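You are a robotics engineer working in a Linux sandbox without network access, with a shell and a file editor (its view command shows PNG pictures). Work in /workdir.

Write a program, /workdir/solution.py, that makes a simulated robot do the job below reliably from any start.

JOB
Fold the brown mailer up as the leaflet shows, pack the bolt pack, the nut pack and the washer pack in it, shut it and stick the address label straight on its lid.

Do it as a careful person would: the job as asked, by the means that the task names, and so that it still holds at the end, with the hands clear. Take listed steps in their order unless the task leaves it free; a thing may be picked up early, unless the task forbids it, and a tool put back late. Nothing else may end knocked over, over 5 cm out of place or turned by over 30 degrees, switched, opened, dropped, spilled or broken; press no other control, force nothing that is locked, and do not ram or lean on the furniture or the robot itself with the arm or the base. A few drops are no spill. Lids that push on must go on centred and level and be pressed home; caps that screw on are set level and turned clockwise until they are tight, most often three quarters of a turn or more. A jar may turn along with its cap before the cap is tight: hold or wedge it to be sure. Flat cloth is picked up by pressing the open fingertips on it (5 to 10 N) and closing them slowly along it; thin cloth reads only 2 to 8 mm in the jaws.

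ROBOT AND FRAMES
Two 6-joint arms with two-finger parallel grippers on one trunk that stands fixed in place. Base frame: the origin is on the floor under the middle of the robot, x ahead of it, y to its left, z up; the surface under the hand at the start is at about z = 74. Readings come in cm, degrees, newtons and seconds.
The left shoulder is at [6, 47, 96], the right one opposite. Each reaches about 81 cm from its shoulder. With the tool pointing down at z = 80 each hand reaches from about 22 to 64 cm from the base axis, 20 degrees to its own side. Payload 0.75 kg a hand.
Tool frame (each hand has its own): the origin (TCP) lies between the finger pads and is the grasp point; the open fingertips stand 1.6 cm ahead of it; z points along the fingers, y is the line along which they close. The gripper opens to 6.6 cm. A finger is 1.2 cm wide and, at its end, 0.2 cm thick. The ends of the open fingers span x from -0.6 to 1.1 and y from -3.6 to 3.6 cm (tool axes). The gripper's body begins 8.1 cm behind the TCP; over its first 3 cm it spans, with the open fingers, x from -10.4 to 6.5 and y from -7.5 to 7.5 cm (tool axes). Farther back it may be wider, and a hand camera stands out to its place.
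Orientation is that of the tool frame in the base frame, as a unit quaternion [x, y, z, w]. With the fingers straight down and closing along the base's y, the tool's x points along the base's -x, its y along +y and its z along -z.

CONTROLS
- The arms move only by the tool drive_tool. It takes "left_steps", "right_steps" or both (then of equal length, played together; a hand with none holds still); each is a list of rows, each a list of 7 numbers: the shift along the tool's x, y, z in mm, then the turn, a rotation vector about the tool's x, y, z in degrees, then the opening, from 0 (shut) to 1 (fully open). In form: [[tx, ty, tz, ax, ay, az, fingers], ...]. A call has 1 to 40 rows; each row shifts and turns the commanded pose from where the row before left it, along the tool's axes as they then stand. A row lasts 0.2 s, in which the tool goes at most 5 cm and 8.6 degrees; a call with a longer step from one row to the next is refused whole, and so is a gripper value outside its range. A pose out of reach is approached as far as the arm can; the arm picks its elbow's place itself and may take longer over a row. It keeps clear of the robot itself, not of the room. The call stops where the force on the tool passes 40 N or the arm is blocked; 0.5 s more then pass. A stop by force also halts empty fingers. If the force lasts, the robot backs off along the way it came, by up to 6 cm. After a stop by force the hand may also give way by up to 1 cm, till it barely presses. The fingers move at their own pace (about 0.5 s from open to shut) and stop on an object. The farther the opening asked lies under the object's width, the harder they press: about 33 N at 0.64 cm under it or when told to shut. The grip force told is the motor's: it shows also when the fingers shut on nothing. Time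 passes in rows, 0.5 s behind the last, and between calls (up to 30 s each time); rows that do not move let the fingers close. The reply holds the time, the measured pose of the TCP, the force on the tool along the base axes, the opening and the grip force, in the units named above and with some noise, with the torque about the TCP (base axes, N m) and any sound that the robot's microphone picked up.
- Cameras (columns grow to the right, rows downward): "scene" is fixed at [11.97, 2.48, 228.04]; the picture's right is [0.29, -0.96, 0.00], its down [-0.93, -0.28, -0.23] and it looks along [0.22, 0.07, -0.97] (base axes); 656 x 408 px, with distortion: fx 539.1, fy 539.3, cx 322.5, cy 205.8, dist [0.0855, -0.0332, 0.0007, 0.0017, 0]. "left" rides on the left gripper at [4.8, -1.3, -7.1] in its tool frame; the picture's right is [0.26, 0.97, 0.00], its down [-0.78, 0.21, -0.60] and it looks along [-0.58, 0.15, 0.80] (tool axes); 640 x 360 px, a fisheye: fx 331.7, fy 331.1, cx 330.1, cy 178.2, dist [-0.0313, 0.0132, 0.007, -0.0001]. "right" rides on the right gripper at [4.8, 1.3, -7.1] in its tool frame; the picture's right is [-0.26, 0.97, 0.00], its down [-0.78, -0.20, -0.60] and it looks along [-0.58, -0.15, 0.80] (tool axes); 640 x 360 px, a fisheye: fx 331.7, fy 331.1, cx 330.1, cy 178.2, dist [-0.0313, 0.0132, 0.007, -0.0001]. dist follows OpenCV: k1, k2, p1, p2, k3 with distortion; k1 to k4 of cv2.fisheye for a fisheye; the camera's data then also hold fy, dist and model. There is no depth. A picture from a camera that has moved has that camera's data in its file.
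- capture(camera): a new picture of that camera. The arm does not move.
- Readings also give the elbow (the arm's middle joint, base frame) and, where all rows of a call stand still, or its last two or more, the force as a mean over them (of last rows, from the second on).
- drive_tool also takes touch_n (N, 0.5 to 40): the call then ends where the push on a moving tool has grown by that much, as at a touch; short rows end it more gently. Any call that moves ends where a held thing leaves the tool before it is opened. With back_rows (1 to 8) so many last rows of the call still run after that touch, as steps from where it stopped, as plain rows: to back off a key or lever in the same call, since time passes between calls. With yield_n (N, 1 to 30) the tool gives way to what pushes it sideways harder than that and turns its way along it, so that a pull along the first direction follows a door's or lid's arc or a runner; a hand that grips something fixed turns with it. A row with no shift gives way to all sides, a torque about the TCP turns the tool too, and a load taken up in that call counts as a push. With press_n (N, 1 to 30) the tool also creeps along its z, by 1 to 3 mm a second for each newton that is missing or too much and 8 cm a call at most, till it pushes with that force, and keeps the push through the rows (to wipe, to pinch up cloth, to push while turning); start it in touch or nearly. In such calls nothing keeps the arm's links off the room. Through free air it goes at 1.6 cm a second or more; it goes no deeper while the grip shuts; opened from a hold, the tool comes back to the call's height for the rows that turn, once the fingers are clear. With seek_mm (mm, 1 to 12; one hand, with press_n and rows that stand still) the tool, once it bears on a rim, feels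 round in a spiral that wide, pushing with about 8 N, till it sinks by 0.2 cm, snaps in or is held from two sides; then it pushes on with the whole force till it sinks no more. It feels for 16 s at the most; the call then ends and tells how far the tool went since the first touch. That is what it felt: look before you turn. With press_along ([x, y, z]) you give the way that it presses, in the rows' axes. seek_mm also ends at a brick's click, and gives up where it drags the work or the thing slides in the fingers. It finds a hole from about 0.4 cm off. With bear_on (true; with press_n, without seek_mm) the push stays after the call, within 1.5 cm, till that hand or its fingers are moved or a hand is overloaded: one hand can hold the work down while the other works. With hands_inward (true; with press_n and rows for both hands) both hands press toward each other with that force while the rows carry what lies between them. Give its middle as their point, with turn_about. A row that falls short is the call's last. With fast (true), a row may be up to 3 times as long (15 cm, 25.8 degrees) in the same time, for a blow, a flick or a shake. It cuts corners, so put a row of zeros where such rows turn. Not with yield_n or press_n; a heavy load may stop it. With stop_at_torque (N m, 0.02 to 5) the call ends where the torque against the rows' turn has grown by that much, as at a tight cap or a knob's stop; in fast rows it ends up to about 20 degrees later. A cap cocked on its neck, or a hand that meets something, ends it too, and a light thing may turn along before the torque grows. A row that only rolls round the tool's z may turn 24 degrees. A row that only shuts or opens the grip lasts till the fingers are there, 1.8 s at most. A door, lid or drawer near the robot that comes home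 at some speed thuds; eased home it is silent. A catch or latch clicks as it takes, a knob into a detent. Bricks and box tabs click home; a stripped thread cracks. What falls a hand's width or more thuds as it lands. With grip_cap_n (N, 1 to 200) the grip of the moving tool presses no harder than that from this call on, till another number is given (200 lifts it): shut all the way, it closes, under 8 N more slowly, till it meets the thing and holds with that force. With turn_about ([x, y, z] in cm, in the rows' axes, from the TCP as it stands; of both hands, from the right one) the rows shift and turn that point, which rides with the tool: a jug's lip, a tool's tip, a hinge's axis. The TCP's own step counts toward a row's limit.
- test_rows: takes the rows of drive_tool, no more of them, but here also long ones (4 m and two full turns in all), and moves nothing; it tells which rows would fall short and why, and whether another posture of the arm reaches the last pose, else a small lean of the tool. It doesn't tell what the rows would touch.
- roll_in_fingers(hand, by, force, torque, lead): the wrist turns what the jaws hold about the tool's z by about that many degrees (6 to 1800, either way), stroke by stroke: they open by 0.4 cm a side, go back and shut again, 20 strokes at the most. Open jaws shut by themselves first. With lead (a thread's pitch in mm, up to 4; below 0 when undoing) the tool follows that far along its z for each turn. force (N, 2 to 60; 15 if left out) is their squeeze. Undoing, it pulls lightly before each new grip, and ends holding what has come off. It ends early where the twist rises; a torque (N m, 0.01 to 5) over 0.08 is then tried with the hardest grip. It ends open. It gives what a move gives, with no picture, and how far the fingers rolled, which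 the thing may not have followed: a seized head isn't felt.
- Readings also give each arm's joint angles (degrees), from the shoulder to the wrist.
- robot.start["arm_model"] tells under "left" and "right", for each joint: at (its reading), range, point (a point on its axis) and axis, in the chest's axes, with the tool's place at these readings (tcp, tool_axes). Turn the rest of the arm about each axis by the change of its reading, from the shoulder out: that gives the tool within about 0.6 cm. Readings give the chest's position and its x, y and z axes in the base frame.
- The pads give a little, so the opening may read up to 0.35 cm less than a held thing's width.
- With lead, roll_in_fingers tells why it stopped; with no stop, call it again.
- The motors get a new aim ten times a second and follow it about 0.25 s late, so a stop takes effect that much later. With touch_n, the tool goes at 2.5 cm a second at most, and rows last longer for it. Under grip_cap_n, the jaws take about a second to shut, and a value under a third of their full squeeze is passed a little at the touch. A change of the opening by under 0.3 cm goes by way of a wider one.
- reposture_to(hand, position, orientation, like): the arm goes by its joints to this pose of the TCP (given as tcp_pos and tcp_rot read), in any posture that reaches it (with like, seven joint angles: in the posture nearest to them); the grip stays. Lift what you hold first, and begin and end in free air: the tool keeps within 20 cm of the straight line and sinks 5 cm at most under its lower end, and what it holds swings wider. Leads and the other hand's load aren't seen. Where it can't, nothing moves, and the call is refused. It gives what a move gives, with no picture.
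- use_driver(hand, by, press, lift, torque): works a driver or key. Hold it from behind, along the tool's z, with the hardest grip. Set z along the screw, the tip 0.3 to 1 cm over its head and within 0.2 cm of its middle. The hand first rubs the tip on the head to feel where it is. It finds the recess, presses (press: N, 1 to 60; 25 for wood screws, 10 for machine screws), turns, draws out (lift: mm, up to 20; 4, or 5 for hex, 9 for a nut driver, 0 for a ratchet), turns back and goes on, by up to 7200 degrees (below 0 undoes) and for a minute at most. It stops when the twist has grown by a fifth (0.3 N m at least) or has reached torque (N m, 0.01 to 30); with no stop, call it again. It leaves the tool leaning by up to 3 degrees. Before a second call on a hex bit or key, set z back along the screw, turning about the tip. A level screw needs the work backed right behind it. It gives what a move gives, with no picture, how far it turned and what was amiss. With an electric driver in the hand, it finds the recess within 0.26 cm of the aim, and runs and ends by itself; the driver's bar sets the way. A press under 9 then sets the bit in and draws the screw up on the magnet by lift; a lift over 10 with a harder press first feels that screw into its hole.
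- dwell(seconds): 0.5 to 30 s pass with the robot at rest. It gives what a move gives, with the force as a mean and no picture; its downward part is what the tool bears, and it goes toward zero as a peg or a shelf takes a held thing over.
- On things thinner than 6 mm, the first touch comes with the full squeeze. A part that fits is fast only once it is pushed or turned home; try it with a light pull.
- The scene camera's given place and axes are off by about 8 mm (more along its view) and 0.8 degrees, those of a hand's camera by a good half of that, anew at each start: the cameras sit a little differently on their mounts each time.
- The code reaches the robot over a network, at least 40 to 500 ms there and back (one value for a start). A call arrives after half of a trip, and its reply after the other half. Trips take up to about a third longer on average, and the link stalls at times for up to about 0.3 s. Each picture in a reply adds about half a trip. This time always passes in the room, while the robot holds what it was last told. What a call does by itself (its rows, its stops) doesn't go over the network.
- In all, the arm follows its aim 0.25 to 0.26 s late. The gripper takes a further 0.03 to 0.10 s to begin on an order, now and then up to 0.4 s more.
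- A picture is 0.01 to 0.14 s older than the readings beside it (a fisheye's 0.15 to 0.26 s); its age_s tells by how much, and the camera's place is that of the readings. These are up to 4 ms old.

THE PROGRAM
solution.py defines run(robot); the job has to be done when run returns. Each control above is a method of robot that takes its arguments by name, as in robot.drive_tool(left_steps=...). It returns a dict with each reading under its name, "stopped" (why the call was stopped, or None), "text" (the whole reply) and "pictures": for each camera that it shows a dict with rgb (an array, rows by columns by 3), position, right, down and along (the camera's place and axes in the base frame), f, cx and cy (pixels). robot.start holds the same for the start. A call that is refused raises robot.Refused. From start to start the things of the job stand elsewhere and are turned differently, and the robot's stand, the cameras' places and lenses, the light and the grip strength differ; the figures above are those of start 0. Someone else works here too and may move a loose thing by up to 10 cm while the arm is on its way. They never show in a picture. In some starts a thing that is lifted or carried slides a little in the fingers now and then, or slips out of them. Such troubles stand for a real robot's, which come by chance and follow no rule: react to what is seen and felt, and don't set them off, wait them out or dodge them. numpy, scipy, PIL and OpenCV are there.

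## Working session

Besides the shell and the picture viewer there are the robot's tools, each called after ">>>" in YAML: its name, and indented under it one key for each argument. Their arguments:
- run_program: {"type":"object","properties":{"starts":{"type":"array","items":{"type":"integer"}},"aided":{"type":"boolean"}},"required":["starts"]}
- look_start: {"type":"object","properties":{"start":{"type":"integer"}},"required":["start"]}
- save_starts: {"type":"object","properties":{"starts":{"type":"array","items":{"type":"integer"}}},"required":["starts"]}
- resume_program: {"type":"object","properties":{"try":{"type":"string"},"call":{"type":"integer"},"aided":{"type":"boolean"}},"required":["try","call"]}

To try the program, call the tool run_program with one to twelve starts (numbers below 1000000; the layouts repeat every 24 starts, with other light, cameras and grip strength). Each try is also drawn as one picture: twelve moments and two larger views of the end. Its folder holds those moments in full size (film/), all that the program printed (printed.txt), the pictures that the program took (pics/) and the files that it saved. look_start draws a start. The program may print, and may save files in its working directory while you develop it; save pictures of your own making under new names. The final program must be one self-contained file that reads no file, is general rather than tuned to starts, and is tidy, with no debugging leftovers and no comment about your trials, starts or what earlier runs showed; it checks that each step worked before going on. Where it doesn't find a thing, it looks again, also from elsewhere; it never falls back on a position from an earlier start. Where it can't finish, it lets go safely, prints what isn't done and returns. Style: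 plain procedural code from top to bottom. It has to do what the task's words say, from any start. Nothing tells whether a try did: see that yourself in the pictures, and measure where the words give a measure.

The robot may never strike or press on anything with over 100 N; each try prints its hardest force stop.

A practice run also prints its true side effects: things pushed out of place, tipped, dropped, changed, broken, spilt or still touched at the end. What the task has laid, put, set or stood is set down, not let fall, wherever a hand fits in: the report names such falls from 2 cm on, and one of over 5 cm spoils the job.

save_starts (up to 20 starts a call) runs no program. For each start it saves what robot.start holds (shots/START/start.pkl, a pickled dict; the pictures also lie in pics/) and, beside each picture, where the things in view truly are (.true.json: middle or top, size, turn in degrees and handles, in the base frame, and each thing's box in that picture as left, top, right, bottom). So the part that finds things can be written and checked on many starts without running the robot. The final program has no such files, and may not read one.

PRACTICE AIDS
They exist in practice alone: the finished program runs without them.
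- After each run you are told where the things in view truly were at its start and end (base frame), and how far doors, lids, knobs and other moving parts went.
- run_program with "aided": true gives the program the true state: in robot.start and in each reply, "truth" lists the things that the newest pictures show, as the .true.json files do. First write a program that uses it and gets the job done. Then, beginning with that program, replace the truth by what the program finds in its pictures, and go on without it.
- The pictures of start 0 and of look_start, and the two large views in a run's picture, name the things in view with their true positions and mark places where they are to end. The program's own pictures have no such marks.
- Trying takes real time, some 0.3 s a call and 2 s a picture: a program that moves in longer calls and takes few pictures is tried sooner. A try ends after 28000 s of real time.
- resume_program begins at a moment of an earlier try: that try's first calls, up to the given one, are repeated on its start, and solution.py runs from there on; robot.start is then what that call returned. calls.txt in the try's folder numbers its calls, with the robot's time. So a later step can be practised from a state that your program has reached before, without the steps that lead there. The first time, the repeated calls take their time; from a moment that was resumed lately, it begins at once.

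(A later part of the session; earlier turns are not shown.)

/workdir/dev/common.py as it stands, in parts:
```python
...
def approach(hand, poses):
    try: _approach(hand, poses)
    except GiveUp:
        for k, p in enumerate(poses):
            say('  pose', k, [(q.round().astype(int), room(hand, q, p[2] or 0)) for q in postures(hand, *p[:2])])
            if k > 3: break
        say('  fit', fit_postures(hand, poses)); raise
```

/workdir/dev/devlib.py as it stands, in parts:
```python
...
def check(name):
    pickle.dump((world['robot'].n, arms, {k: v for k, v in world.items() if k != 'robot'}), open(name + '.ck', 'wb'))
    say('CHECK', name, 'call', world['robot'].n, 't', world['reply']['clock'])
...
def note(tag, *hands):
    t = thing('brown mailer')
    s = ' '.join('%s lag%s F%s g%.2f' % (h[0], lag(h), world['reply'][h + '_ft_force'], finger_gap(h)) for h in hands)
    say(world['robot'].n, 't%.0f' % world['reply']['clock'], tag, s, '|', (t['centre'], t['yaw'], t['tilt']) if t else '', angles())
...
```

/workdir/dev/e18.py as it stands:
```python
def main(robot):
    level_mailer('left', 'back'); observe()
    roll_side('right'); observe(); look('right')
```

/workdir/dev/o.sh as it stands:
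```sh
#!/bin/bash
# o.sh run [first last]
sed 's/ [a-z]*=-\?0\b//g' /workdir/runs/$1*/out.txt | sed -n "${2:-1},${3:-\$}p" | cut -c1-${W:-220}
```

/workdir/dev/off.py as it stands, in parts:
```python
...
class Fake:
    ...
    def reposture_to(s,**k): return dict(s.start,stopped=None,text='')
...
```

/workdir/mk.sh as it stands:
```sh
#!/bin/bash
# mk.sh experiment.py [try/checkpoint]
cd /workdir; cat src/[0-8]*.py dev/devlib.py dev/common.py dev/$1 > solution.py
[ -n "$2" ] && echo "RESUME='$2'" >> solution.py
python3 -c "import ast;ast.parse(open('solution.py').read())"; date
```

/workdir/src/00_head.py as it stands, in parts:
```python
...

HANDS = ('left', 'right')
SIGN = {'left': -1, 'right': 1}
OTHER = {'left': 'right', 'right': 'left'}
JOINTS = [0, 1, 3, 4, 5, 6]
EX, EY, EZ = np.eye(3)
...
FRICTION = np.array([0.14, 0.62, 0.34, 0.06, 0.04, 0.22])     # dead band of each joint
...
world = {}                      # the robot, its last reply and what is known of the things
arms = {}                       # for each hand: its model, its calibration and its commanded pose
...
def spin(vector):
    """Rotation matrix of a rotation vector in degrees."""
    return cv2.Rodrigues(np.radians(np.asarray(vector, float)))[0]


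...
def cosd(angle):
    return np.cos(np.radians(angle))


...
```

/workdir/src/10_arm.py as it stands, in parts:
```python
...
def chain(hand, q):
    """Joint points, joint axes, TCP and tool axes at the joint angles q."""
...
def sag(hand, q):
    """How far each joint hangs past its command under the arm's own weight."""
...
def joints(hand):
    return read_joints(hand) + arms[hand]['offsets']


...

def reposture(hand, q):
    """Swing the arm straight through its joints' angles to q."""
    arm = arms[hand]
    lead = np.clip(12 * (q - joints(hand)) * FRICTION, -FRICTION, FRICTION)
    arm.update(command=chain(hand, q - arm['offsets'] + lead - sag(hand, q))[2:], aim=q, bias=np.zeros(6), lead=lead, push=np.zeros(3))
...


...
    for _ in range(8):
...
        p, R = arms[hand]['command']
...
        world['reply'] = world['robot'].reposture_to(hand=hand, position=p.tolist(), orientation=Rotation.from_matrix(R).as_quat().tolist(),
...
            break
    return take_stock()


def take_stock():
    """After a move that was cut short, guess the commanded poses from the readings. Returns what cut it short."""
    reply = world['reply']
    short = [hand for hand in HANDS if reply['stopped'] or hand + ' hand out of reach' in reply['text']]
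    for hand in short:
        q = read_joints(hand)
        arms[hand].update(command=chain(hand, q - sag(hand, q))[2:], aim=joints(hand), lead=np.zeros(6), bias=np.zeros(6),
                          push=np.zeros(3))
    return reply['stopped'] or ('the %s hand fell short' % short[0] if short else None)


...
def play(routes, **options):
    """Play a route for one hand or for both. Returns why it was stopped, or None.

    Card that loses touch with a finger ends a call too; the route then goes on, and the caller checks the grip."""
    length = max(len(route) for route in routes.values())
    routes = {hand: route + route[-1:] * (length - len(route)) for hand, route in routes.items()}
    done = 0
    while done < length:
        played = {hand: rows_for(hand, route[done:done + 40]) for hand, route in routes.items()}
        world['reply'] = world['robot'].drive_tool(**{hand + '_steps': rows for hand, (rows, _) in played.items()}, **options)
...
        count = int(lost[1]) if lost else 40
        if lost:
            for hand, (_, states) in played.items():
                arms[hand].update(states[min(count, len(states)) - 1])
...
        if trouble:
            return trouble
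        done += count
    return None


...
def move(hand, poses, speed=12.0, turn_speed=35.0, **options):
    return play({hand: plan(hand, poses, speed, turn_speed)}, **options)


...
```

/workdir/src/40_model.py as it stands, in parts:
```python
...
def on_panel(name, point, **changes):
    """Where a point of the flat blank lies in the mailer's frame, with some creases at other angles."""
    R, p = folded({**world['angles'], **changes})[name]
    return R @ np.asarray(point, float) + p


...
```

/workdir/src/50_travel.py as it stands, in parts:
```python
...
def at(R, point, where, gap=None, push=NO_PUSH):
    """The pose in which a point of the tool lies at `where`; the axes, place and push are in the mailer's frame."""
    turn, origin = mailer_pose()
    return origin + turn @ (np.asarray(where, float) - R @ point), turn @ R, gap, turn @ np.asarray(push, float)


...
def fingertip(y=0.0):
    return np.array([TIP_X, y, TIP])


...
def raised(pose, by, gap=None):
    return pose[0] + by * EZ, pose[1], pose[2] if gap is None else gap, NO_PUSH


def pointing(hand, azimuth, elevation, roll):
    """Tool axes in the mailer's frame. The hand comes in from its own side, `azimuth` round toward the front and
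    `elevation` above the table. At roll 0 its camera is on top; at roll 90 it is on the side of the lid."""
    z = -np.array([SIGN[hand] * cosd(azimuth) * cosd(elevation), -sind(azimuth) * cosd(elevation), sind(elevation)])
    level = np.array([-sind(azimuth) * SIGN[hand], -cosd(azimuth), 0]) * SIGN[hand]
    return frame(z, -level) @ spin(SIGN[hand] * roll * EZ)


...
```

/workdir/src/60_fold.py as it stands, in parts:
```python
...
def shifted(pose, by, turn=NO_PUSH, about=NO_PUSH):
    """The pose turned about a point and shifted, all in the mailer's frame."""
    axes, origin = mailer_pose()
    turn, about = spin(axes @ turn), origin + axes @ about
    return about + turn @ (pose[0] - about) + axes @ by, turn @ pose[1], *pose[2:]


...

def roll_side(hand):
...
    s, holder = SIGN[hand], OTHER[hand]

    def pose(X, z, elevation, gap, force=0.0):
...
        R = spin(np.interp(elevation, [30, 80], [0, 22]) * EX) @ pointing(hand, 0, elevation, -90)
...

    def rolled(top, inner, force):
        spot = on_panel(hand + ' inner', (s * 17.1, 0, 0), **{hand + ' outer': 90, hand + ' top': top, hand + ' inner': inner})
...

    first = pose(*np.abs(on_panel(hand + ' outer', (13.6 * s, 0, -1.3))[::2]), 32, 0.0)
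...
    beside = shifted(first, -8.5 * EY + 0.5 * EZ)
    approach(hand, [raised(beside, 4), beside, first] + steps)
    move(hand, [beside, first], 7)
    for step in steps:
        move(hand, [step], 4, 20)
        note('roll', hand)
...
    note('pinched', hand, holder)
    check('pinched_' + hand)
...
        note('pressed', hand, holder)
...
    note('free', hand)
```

```bash
cd /workdir; python3 - <<'E'
s=open('src/10_arm.py').read()
a=s.index('def reposture'); b=s.index('def take_stock')
s=s[:a]+'''def reposture(hand, q):
    """Swing the arm straight through its joints' angles to q."""
    arm = arms[hand]
    lead = np.clip(12 * (q - joints(hand)) * FRICTION, -FRICTION, FRICTION)
    arm.update(command=chain(hand, q - arm['offsets'] + lead - sag(hand, q))[2:], aim=q, bias=np.zeros(6), lead=lead, push=np.zeros(3))
    return anchor([hand])


def anchor(hands):
    """Send the arms to the commanded poses that are on record, so that the record is exact."""
    hands = list(hands)
    for _ in range(8):
        hand = hands.pop(0)
        p, R = arms[hand]['command']
        like = np.insert(arms[hand]['aim'] - arms[hand]['offsets'], 2, 0.0)
        world['reply'] = world['robot'].reposture_to(hand=hand, position=p.tolist(), orientation=Rotation.from_matrix(R).as_quat().tolist(),
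                                                     like=like.tolist())
        if 'left the tool' in (world['reply']['stopped'] or ''):
            hands = [hand, OTHER[hand]]
        elif world['reply']['stopped'] or not hands:
            break
    return take_stock()


'''+s[b:]
s=s.replace("trouble = anchor('left') or anchor('right') if lost else take_stock()","trouble = anchor(HANDS) if lost else take_stock()")
open('src/10_arm.py','w').write(s)
s=open('src/40_model.py').read()
s=s.replace("SIGN = {'left': -1, 'right': 1}\nOTHER = {'left': 'right', 'right': 'left'}\n","")
open('src/40_model.py','w').write(s)
s=open('src/00_head.py').read()
s=s.replace("HANDS = ('left', 'right')\n","HANDS = ('left', 'right')\nSIGN = {'left': -1, 'right': 1}\nOTHER = {'left': 'right', 'right': 'left'}\n")
open('src/00_head.py','w').write(s)

s=open('src/60_fold.py').read()
a=s.index('def roll_side')
s=s[:a]+'''def roll_side(hand):
    """Roll a side's inner half over the ears, pinch the two halves together and press the tab into its slot."""
    s, holder = SIGN[hand], OTHER[hand]

    def pose(X, z, elevation, gap, force=0.0):
        """The outer fingertip is at X and z, or as far out from there as the wall's top keeps a finger that leans in."""
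        R = spin(np.interp(elevation, [30, 80], [0, 22]) * EX) @ pointing(hand, 0, elevation, -90)
        return at(R, fingertip(-s * gap / 2), (s * (X + (5.2 - z) * max(0.0, -cosd(elevation))), -0.5, z), gap, -force * EZ)

    def rolled(top, inner, force):
        spot = on_panel(hand + ' inner', (s * 17.1, 0, 0), **{hand + ' outer': 90, hand + ' top': top, hand + ' inner': inner})
        across, up = 8.73 - s * spot[0], spot[2] - 2.9
        return pose(8.73, 2.9, np.degrees(np.arctan2(across, up)), np.hypot(across, up), force)

    first = pose(*np.abs(on_panel(hand + ' outer', (13.6 * s, 0, -1.3))[::2]), 32, 0.0)
    steps = [pose(11.8, 4.4, 32, 1.5), pose(12.3, 3.5, 31, 6.0), pose(10.6, 3.1, 31, 6.0), pose(9.2, 2.9, 33, 5.5), rolled(60, 10, 2),
             rolled(88, 10, 3), rolled(97, 25, 3), rolled(97, 42, 3), pose(8.73, 2.9, 99, 2.5, 3),
             pose(8.73, 2.85, 95, 2.0, 2), pose(8.73, 2.8, 92, 1.5, 2), pose(8.73, 2.75, 89, 1.1, 2)]
    beside = shifted(first, -8.5 * EY + 0.5 * EZ)
    approach(hand, [raised(beside, 4), beside, first] + steps)
    move(hand, [beside, first], 7)
    for step in steps:
        move(hand, [step], 4, 20)
        note('roll', hand)
    move(hand, [(*steps[-1][:2], 0.0, steps[-1][3])] * 3)
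    note('pinched', hand, holder)
    check('pinched_' + hand)
    for elevation in (95, 101, 106):
        move(hand, [(*pose(8.73, 2.7, elevation, 1.0)[:2], 0.0, -8 * EZ)])
        note('pressed', hand, holder)
    move(hand, [pose(9.3, 2.7, 90, 2.6)] * 2 + [pose(9.6, 9, 90, 2.6)], 6)
    note('free', hand)
'''
open('src/60_fold.py','w').write(s)
E
./mk.sh e18.py 033_start20/side
```

```text
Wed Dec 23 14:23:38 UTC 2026
```

>>> resume_program:
  try: "033_start20"
  call: 103
  aided: true

```text
start 20: the program ran to its end; ended at 251 s after 22 calls; force stops 0; side effects: sp box back is still touched; sp box left back ear is still touched; picture: runs/037_start20/film.png
truly, at the start (base frame, cm): brown mailer middle [40.9, -0.7, 74.1], turned -88.0 degrees; bolt pack middle [57.6, 14.9, 75.0], turned 19.0 degrees; brown mailer inside top [41.3, -0.7, 74.3], turned -88.0 degrees; nut pack middle [45.2, 23.0, 74.9], turned 88.0 degrees; washer pack middle [64.6, 41.4, 74.9], turned 117.0 degrees; address label middle [50.4, -29.4, 81.5], turned -93.0 degrees; brown mailer right front ear middle [33.7, -11.4, 74.1], turned to -0.0 degrees (shut 90.0, open 0.0); brown mailer front wall middle [33.3, -0.9, 74.1], turned to 0.0 degrees (shut 90.0, open 0.0); brown mailer left front ear middle [33.1, 9.5, 74.1], turned to -0.0 degrees (shut 90.0, open 0.0); brown mailer right outer wall middle [41.2, -11.8, 74.1], turned to -0.0 degrees (shut 90.0, open 0.0); brown mailer left inner wall middle [40.4, 16.0, 74.1], turned to 0.0 degrees (shut 90.0, open 0.0); brown mailer left wall top middle [40.5, 13.2, 74.1], turned to -0.0 degrees (shut 90.0, open 0.0); brown mailer right wall top middle [41.3, -14.6, 74.1], turned to -0.0 degrees (shut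 90.0, open 0.0); brown mailer left outer wall middle [40.6, 10.4, 74.1], turned to -0.0 degrees (shut 90.0, open 0.0); brown mailer right inner wall middle [41.3, -17.4, 74.1], turned to 0.0 degrees (shut 90.0, open 0.0); brown mailer right back ear middle [48.7, -11.0, 74.1], turned to 0.0 degrees (shut 90.0, open 0.0)
truly, at the end (base frame, cm): brown mailer middle [45.4, 4.1, 74.4], turned -88.0 degrees; bolt pack middle [57.7, 18.6, 75.0], turned -1.0 degrees; brown mailer inside top [45.8, 4.1, 74.6], turned -88.0 degrees; nut pack middle [45.3, 27.1, 74.9], turned 90.0 degrees; washer pack middle [64.6, 41.4, 74.9], turned 117.0 degrees; address label middle [50.4, -29.4, 81.5], turned -93.0 degrees; brown mailer left back ear middle [50.1, 14.9, 76.4], turned to -0.9 degrees (shut 90.0, open 0.0); brown mailer right inner wall middle [45.8, -5.2, 80.7], turned to 35.0 degrees (shut 90.0, open 0.0); brown mailer right lid wing middle [50.7, -4.6, 84.8], turned to -1.3 degrees (shut 90.0, open 0.0); brown mailer right wall top middle [45.9, -7.3, 79.0], turned to 56.9 degrees (shut 90.0, open 0.0); brown mailer left outer wall middle [44.9, 15.2, 74.2], turned to 2.5 degrees (shut 90.0, open 0.0); brown mailer left lid wing middle [49.9, 13.9, 84.2], turned to -0.0 degrees (shut 90.0, open 0.0); brown mailer right front ear middle [42.6, -4.3, 77.2], turned to 85.1 degrees (shut 90.0, open 0.0); brown mailer left wall top middle [44.8, 18.0, 74.2], turned to 1.2 degrees (shut 90.0, open 0.0); brown mailer right outer wall middle [45.8, -5.9, 76.7], turned to 51.7 degrees (shut 90.0, open 0.0); brown mailer right back ear middle [48.6, -4.0, 77.0], turned to 89.0 degrees (shut 90.0, open 0.0)
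truly, parts that move: brown mailer right front ear turns from 90 (shut) to 0 (open) degrees: -0 at the start, -0 to 90.1 on the way, 85.1 at the end; brown mailer front wall turns from 90 (shut) to 0 (open) degrees: 0 at the start, 0 to 86.1 on the way, 86.1 at the end; brown mailer left front ear turns from 90 (shut) to 0 (open) degrees: -0 at the start, -10.7 to -0 on the way, -10.7 at the end; brown mailer right outer wall turns from 90 (shut) to 0 (open) degrees: -0 at the start, -0 to 90.5 on the way, 51.7 at the end; brown mailer left inner wall turns from 90 (shut) to 0 (open) degrees: 0 at the start, 0 to 1.1 on the way, 1.1 at the end; brown mailer left wall top turns from 90 (shut) to 0 (open) degrees: -0 at the start, -0 to 4.9 on the way, 1.2 at the end; brown mailer right wall top turns from 90 (shut) to 0 (open) degrees: -0 at the start, -0 to 98.3 on the way, 56.9 at the end; brown mailer left outer wall turns from 90 (shut) to 0 (open) degrees: -0 at the start, -0 to 4.4 on the way, 2.5 at the end
```

```bash
cd /workdir; dev/o.sh 037 7 | sed 's/ l[a-z]*=-\?[0-9]*//g'
```

```text
113 t238 roll r lag[ 0.53 -0.3  -0.04] F[1.3, -0.6, -2.0] g4.24 | ([45.1, 4.2, 74.1], -89.0, 0) rfe=90 rbe=90 rlw=-1 row=90 rwt=89 riw=10
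114 t239 roll r lag[0.21 0.   0.13] F[-6.1, -7.3, 5.3] g3.27 | ([45.1, 4.2, 74.1], -89.0, 0) rfe=89 rbe=89 rlw=-1 row=89 rwt=98 riw=26
115 t241 roll r lag[ 1.1  -0.58  0.45] F[-4.8, -10.4, 6.5] g3.16 | ([45.7, 3.9, 74.3], -85.0, 1) rfe=89 rbe=89 rlw=-1 row=89 rwt=98 riw=43
116 t242 roll r lag[ 2.4  -0.84  1.53] F[-3.8, -12.4, 11.4] g2.73 | ([46.5, 3.6, 74.7], -81.0, 4) rfe=90 rbe=89 rlw=-1 row=89 rwt=98 riw=61
117 t243 roll r lag[ 1.38 -0.3   1.45] F[3.5, 1.4, 3.3] g2.19 | ([45.9, 3.9, 74.8], -84.0, 4) rfe=89 rbe=89 rlw=-1 row=89 rwt=98 riw=61
118 t244 roll r lag[1.01 0.1  1.22] F[8.5, 9.2, 1.3] g1.73 | ([45.6, 3.9, 74.7], -86.0, 4) rfe=89 rbe=89 rlw=-1 row=89 rwt=98 riw=61
119 t245 roll r lag[0.65 0.2  0.83] F[8.9, 10.9, 0.0] g1.65 | ([45.4, 4.0, 74.4], -87.0, 2) rfe=89 rbe=89 rlw=-1 row=89 rwt=98 riw=62
120 t246 pinched r lag[0.64 0.2  0.82] F[8.6, 10.2, -0.4] g1.65 l lag[-0.05 -0.05 -0.15] F[-3.5, 0.2, 12.4] g0.22 | ([45.4, 4.0, 74.4], -87.0, 2) rfe=89 rbe=89 rlw=-1 row=89 rwt=98 riw=62
CHECK pinched_right call 120 t 245.9
121 t247 pressed r lag[1.16 0.26 1.27] F[-3.3, -9.2, 13.2] g1.70 l lag[ 0.   -0.   -0.16] F[-1.7, 0.8, 11.3] g0.24 | ([45.7, 3.8, 74.6], -85.0, 3) rfe=89 rbe=89 rlw=-1 row=89 rwt=97 riw=62
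122 t248 pressed r lag[1.8  0.41 1.86] F[-4.6, -11.3, 16.0] g1.89 l lag[ 0.18  0.08 -0.08] F[-2.3, 1.8, 13.0] g0.27 | ([46.2, 3.7, 74.9], -83.0, 4) rfe=89 rbe=89 rlw=-1 row=89 rwt=97 riw=62
123 t248 pressed r lag[2.14 0.62 2.68] F[-6.7, -14.9, 18.9] g2.05 l lag[0.3  0.23 0.07] F[-3.1, 1.9, 16.1] g0.27 | ([46.5, 3.7, 75.4], -82.0, 6) rfe=89 rbe=89 rlw=-1 row=89 rwt=96 riw=63
124 t251 free r lag[ 0.06 -0.06 -0.25] F[-0.2, 0.6, -5.5] g2.62 | ([45.4, 4.1, 74.4], -88.0, 2) rfe=85 rbe=89 rlw=-1 row=52 rwt=57 riw=35
124 t251 observed  | ([45.4, 4.1, 74.4], -88.0, 2) rfe=85 rbe=89 rlw=-1 row=52 rwt=57 riw=35
```

```bash
cd /workdir; ls; ls src dev; cat mk.sh; wc -l src/*.py
```

```text
dev
mk.sh
pics
runs
shots
solution.py
src
start0
v
dev:
a1.pkl
a1.py
a2.py
a3.py
a4.py
cam.py
common.py
devlib.py
dry.py
e1.py
e10.py
e11.py
e12.py
e13.py
e14.py
e15.py
e16.py
e17.py
e18.py
e2.py
e3.py
e4.py
e5.py
e6.py
e7.py
e8.py
e9.py
flat.py
kin.py
lib0.py
mont.py
o.sh
off.py
old_60_fold.txt
opt.py
t1.py
tmp.py

src:
00_head.py
10_arm.py
20_cam.py
30_blank.py
40_model.py
50_travel.py
60_fold.py
#!/bin/bash
# mk.sh experiment.py [try/checkpoint]
cd /workdir; cat src/[0-8]*.py dev/devlib.py dev/common.py dev/$1 > solution.py
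[ -n "$2" ] && echo "RESUME='$2'" >> solution.py
python3 -c "import ast;ast.parse(open('solution.py').read())"; date
   85 src/00_head.py
  214 src/10_arm.py
   65 src/20_cam.py
  198 src/30_blank.py
  106 src/40_model.py
  133 src/50_travel.py
  258 src/60_fold.py
 1059 total
```

```bash
cd /workdir; cat src/00_head.py src/10_arm.py src/20_cam.py
```

```text
"""Fold the brown mailer, pack the three packs, shut it and label it.

Lengths are in cm and angles in degrees. The mailer's frame has its origin on the table under the middle
of the mailer's floor, X to the mailer's right, Y toward its lid and Z up.
"""
import re

import cv2
import numpy as np
from scipy.ndimage import distance_transform_edt, map_coordinates
from scipy.spatial.transform import Rotation

HANDS = ('left', 'right')
SIGN = {'left': -1, 'right': 1}
OTHER = {'left': 'right', 'right': 'left'}
JOINTS = [0, 1, 3, 4, 5, 6]
EX, EY, EZ = np.eye(3)
FULL_GAP = 6.6
TIP = 1.7                       # fingertips ahead of the TCP
TIP_X = 0.22                    # middle of a fingertip along the tool's x
FRICTION = np.array([0.14, 0.62, 0.34, 0.06, 0.04, 0.22])     # dead band of each joint
GIVE = np.array([1.0, 0.25, 0.22, 1.5, 0.5, 3.0])             # of each joint per N m of load
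SAG = np.array([0.0, 0.17, 0.155, 1.2, 0.4, 0.0])             # of each joint per N m of the arm's weight

world = {}                      # the robot, its last reply and what is known of the things
arms = {}                       # for each hand: its model, its calibration and its commanded pose


class GiveUp(Exception):
    """A step could not be done."""


# ---------------------------------------------------------------- geometry

def unit(v):
    v = np.asarray(v, float)
    return v / np.linalg.norm(v)


def spin(vector):
    """Rotation matrix of a rotation vector in degrees."""
    return cv2.Rodrigues(np.radians(np.asarray(vector, float)))[0]


def spin_of(matrix):
    return np.degrees(Rotation.from_matrix(matrix).as_rotvec())


def frame(z, y):
    """Axes with this z and with y as near as may be to the one given."""
    z = unit(z)
    y = unit(y - z * (np.asarray(y, float) @ z))
    return np.column_stack([np.cross(y, z), y, z])


def wrap(angle, period=360.0):
    return (angle + period / 2) % period - period / 2


def sind(angle):
    return np.sin(np.radians(angle))


def cosd(angle):
    return np.cos(np.radians(angle))


def robust_fit(misses, x, spread, scales, centre=None, weight=1.0):
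    """Gauss-Newton on misses(x), discounting those beyond each scale in turn; x is held near centre by spread."""
    x = np.array(x, float)
    spread = np.asarray(spread, float)
    centre = x.copy() if centre is None else centre
    steps = np.minimum(0.05 * spread, 0.03)
    for scale in scales:
        now = misses(x)
        J = np.column_stack([(misses(x + step * unit_step) - now) / step for step, unit_step in zip(steps, np.eye(len(x)))])
        change = np.zeros(len(x))
        for _ in range(3):
            weights = weight / scale ** 2 / (1 + ((now + J @ change) / scale) ** 2)
            normal = J.T @ (J * weights[:, None]) + np.diag(spread ** -2.0)
            change = -np.linalg.solve(normal, J.T @ (weights * now) + (x - centre) / spread ** 2)
        x += change
    return x


# ---------------------------------------------------------------- arms

def chain(hand, q):
    """Joint points, joint axes, TCP and tool axes at the joint angles q."""
    arm = arms[hand]
    turn, shift = np.eye(3), np.zeros(3)
    points, axes = [], []
    for point, axis, angle in zip(arm['points'], arm['axes'], q - arm['at']):
        points.append(turn @ point + shift)
        axes.append(turn @ axis)
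        step = spin(axis * angle)
        shift = turn @ (point - step @ point) + shift
        turn = turn @ step
    return np.array(points), np.array(axes), turn @ arm['tcp'] + shift, turn @ arm['tool']


def solve(hand, p, R, q):
    """The joint angles near q that give this pose, or None."""
    q = np.array(q, float)
    for _ in range(60):
        points, axes, now_p, now_R = chain(hand, q)
        error = np.r_[p - now_p, 20 * np.radians(spin_of(R @ now_R.T))]
        if np.linalg.norm(error) < 0.003:
            limits = arms[hand]['limits']
            read = q - arms[hand]['offsets']
            inside = np.all(read > limits[:, 0] + 2) and np.all(read < limits[:, 1] - 2)
            return q if inside and read[2] > 24 else None
        J = np.vstack([np.cross(axes, now_p - points).T, 20 * axes.T])
        step = np.degrees(np.linalg.solve(J.T @ J + 0.05 * np.eye(6), J.T @ error))
        q += step * min(1.0, 20 / (np.abs(step).max() + 1e-9))
    return None


def sag(hand, q):
    """How far each joint hangs past its command under the arm's own weight."""
    points, axes, p, R = chain(hand, q)
    masses = ((0.4 * points[1] + 0.6 * points[2], 0.8, 2), (0.5 * (points[2] + points[4]), 0.75, 3),
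              (0.6 * points[4] + 0.4 * p - 1.2 * R[:, 0], 0.75, 6))
    torque = np.zeros(6)
    for centre, mass, count in masses:
        torque[:count] += np.sum(np.cross(centre - points[:count], -0.098 * mass * EZ) * axes[:count], axis=1)
    return SAG * torque


def read_joints(hand):
    """The joint readings, refined by the finer reading of the TCP."""
    reply = world['reply']
    q = np.array(reply[hand + '_joint angles'], float)[JOINTS]
    points, axes, p, _ = chain(hand, q)
    J = np.radians(np.cross(axes, p - points).T)
    return q + J.T @ np.linalg.solve(J @ J.T + 0.01 * np.eye(3), np.array(reply[hand + '_tcp_pos']) - p)


def joints(hand):
    return read_joints(hand) + arms[hand]['offsets']


def tool_pose(hand):
    """Where the tool truly is."""
    return chain(hand, joints(hand))[2:]


def finger_gap(hand):
    return world['reply'][hand + '_finger_gap']


def set_up_arms(robot):
    world.clear()
    world.update(robot=robot, reply=robot.start, table=74.0)
    chest = np.array(robot.start['chest position'], float)
    chest_axes = np.array(robot.start['chest axes'], float)
    for hand in HANDS:
        model = robot.start['arm_model'][hand]
        axes = np.array(model['axis'], float)[JOINTS] @ chest_axes
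        arms[hand] = dict(points=np.array(model['point'], float)[JOINTS] @ chest_axes + chest,
                          axes=axes / np.linalg.norm(axes, axis=1, keepdims=True),
                          at=np.array(model['at'], float)[JOINTS], limits=np.array(model['range'], float)[JOINTS],
                          tcp=np.array(model['tcp'], float) @ chest_axes + chest,
                          tool=Rotation.from_matrix((np.array(model['tool_axes']) @ chest_axes).T).as_matrix(),
                          offsets=np.zeros(6), mount=np.zeros(6), bias=np.zeros(6), lead=np.zeros(6), opening=1.0,
                          push=np.zeros(3))
        arms[hand]['aim'] = read_joints(hand)
    for hand in HANDS:
        reposture(hand, joints(hand))


def reposture(hand, q):
    """Swing the arm straight through its joints' angles to q."""
    arm = arms[hand]
    lead = np.clip(12 * (q - joints(hand)) * FRICTION, -FRICTION, FRICTION)
    arm.update(command=chain(hand, q - arm['offsets'] + lead - sag(hand, q))[2:], aim=q, bias=np.zeros(6), lead=lead, push=np.zeros(3))
    return anchor([hand])


def anchor(hands):
    """Send the arms to the commanded poses that are on record, so that the record is exact."""
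    hands = list(hands)
    for _ in range(8):
        hand = hands.pop(0)
        p, R = arms[hand]['command']
        like = np.insert(arms[hand]['aim'] - arms[hand]['offsets'], 2, 0.0)
        world['reply'] = world['robot'].reposture_to(hand=hand, position=p.tolist(), orientation=Rotation.from_matrix(R).as_quat().tolist(),
                                                     like=like.tolist())
        if 'left the tool' in (world['reply']['stopped'] or ''):
            hands = [hand, OTHER[hand]]
        elif world['reply']['stopped'] or not hands:
            break
    return take_stock()


def take_stock():
    """After a move that was cut short, guess the commanded poses from the readings. Returns what cut it short."""
    reply = world['reply']
    short = [hand for hand in HANDS if reply['stopped'] or hand + ' hand out of reach' in reply['text']]
    for hand in short:
        q = read_joints(hand)
        arms[hand].update(command=chain(hand, q - sag(hand, q))[2:], aim=joints(hand), lead=np.zeros(6), bias=np.zeros(6),
                          push=np.zeros(3))
    return reply['stopped'] or ('the %s hand fell short' % short[0] if short else None)


def give(hand, q, push):
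    """How far past q each joint must be sent for the fingertips to push with this force."""
    points, axes, p, R = chain(hand, q)
    return GIVE * (np.cross(axes, p + TIP * R[:, 2] - points) @ push) / 100


def rows_for(hand, route):
    """Rows that take the hand through these (true joint angles, opening, push), allowing for sag and friction,
    and the arm's record after each of them."""
    arm = arms[hand]
    rows, states = [], []
    for q, opening, push in route:
        change = q - arm['aim']
        arm['lead'] = np.clip(arm['lead'] + 12 * change * FRICTION, -FRICTION, FRICTION)
        goal_p, goal_R = chain(hand, q - arm['offsets'] + arm['lead'] + arm['bias'] + give(hand, q, push) - sag(hand, q))[2:]
        p, R = arm['command']
        shift, turn = R.T @ (goal_p - p), spin_of(R.T @ goal_R)
        shift *= min(1.0, 4.9 / (np.linalg.norm(shift) + 1e-9))
        turn *= min(1.0, 8.4 / (np.linalg.norm(turn) + 1e-9))
        rows.append([*(10 * shift).tolist(), *turn.tolist(), float(np.clip(opening, 0, 1))])
        arm.update(command=(p + R @ shift, R @ spin(turn)), aim=q, opening=opening, push=push)
        states.append(dict(arm))
    return rows, states


def play(routes, **options):
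    """Play a route for one hand or for both. Returns why it was stopped, or None.

    Card that loses touch with a finger ends a call too; the route then goes on, and the caller checks the grip."""
    length = max(len(route) for route in routes.values())
    routes = {hand: route + route[-1:] * (length - len(route)) for hand, route in routes.items()}
    done = 0
    while done < length:
        played = {hand: rows_for(hand, route[done:done + 40]) for hand, route in routes.items()}
        world['reply'] = world['robot'].drive_tool(**{hand + '_steps': rows for hand, (rows, _) in played.items()}, **options)
        lost = re.search(r'in row (\d+).*left the tool', world['reply']['text'])
        count = int(lost[1]) if lost else 40
        if lost:
            for hand, (_, states) in played.items():
                arms[hand].update(states[min(count, len(states)) - 1])
        trouble = anchor(HANDS) if lost else take_stock()
        if trouble:
            return trouble
        done += count
    return None


def plan(hand, poses, speed=12.0, turn_speed=35.0, start=None):
    """A route along straight lines through the poses (TCP, axes, gap or None, push), at cm/s and degrees/s."""
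    q, opening, push = start or standing(hand)
    route = []
    for goal_p, goal_R, gap, goal_push in poses:
        p, R = chain(hand, q)[2:]
        turn = spin_of(R.T @ goal_R)
        first_opening, goal_opening = opening, opening if gap is None else gap / FULL_GAP
        first_push = push
        count = int(np.ceil(max(np.linalg.norm(goal_p - p) / speed, np.linalg.norm(turn) / turn_speed,
                                np.linalg.norm(goal_push - push) / 20, 0.1) / 0.2 - 0.01))
        for k in np.arange(1, count + 1) / count:
            last, q = q, solve(hand, p + k * (goal_p - p), R @ spin(k * turn), q)
            if q is None or np.abs(q - last).max() > 45:
                raise GiveUp('the %s hand cannot reach %s' % (hand, np.round(goal_p, 1)))
            opening, push = first_opening + k * (goal_opening - first_opening), first_push + k * (goal_push - first_push)
            route.append((q, opening, push))
    return route


def standing(hand):
    return arms[hand]['aim'], arms[hand]['opening'], arms[hand]['push']


def move(hand, poses, speed=12.0, turn_speed=35.0, **options):
    return play({hand: plan(hand, poses, speed, turn_speed)}, **options)


def lag(hand):
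    """How far the TCP lies from where it was sent."""
    return tool_pose(hand)[0] - chain(hand, arms[hand]['aim'])[2]


def settle(hand, tolerance=0.12, tries=3):
    """In free air, trim the command until the hand stands where it was sent."""
    arm = arms[hand]
    for _ in range(tries):
        if np.linalg.norm(lag(hand)) < tolerance:
            return
        error = arm['aim'] - joints(hand)
        lead = np.clip(arm['lead'] + 12 * error * FRICTION, -FRICTION, FRICTION)
        arm['bias'] = np.clip(arm['bias'] + np.where(lead * arm['lead'] > 0, 0.8, 0.4) * error, -2, 2)
        arm['lead'] = lead
        play({hand: [standing(hand)] * 2})


# ---------------------------------------------------------------- cameras

def look(camera):
    """A new picture, with the arm's readings if the camera rides on a hand."""
    picture = dict(world['robot'].capture(camera=camera)['pictures'][camera], camera=camera)
    if camera in HANDS:
        picture['q'] = read_joints(camera)
    return picture


def camera_pose(picture, offsets=None, mount=None):
    """The camera's true place and axes."""
    p = np.array(picture['position'], float)
    R = Rotation.from_matrix(np.column_stack([picture['right'], picture['down'], picture['along']])).as_matrix()
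    camera = picture['camera']
    if mount is None:
        mount = arms[camera]['mount'] if camera in HANDS else world.get('scene mount', np.zeros(6))
    p, R = p + R @ mount[:3], R @ spin(mount[3:])
    if camera in HANDS:
        offsets = arms[camera]['offsets'] if offsets is None else offsets
        read_p, read_R = chain(camera, picture['q'])[2:]
        true_p, true_R = chain(camera, picture['q'] + offsets)[2:]
        turn = true_R @ read_R.T
        p, R = true_p + turn @ (p - read_p), turn @ R
    return p, R


def to_pixels(picture, local):
    """Pixels of points given in the camera's axes."""
    d = picture['dist']
    x, y, z = local[..., 0], local[..., 1], local[..., 2]
    if picture['model'] == 'fisheye':
        r = np.hypot(x, y) + 1e-9
        t = np.minimum(np.arctan2(r, z), 1.5)
        k = t * (1 + t ** 2 * (d[0] + t ** 2 * (d[1] + t ** 2 * (d[2] + t ** 2 * d[3])))) / r
        u, v = x * k, y * k
    else:
        x, y = x / np.maximum(z, 1.0), y / np.maximum(z, 1.0)
        r2 = np.minimum(x * x + y * y, 1.2)
        k = 1 + r2 * (d[0] + r2 * (d[1] + r2 * d[4]))
        u = x * k + 2 * d[2] * x * y + d[3] * (r2 + 2 * x * x)
        v = y * k + d[2] * (r2 + 2 * y * y) + 2 * d[3] * x * y
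    return np.stack([u * picture['f'] + picture['cx'], v * picture['fy'] + picture['cy']], axis=-1)


def project(picture, points):
    p, R = camera_pose(picture)
    return to_pixels(picture, (np.asarray(points, float) - p) @ R)


def to_rays(picture, pixels):
    """Unit rays through pixels, in the camera's axes."""
    K = np.array([[picture['f'], 0, picture['cx']], [0, picture['fy'], picture['cy']], [0, 0, 1]])
    undistort = cv2.fisheye.undistortPoints if picture['model'] == 'fisheye' else cv2.undistortPoints
    flat = undistort(np.asarray(pixels, float).reshape(-1, 1, 2), K, np.array(picture['dist'], float)).reshape(-1, 2)
    rays = np.c_[flat, np.ones(len(flat))]
    return rays / np.linalg.norm(rays, axis=1, keepdims=True)


def on_plane(pose, rays, height):
    """Where a camera's rays meet the level plane at this height."""
    along = rays @ pose[1].T
    return pose[0] + along * ((height - pose[0][2]) / np.minimum(along[:, 2], -0.05))[:, None]
```

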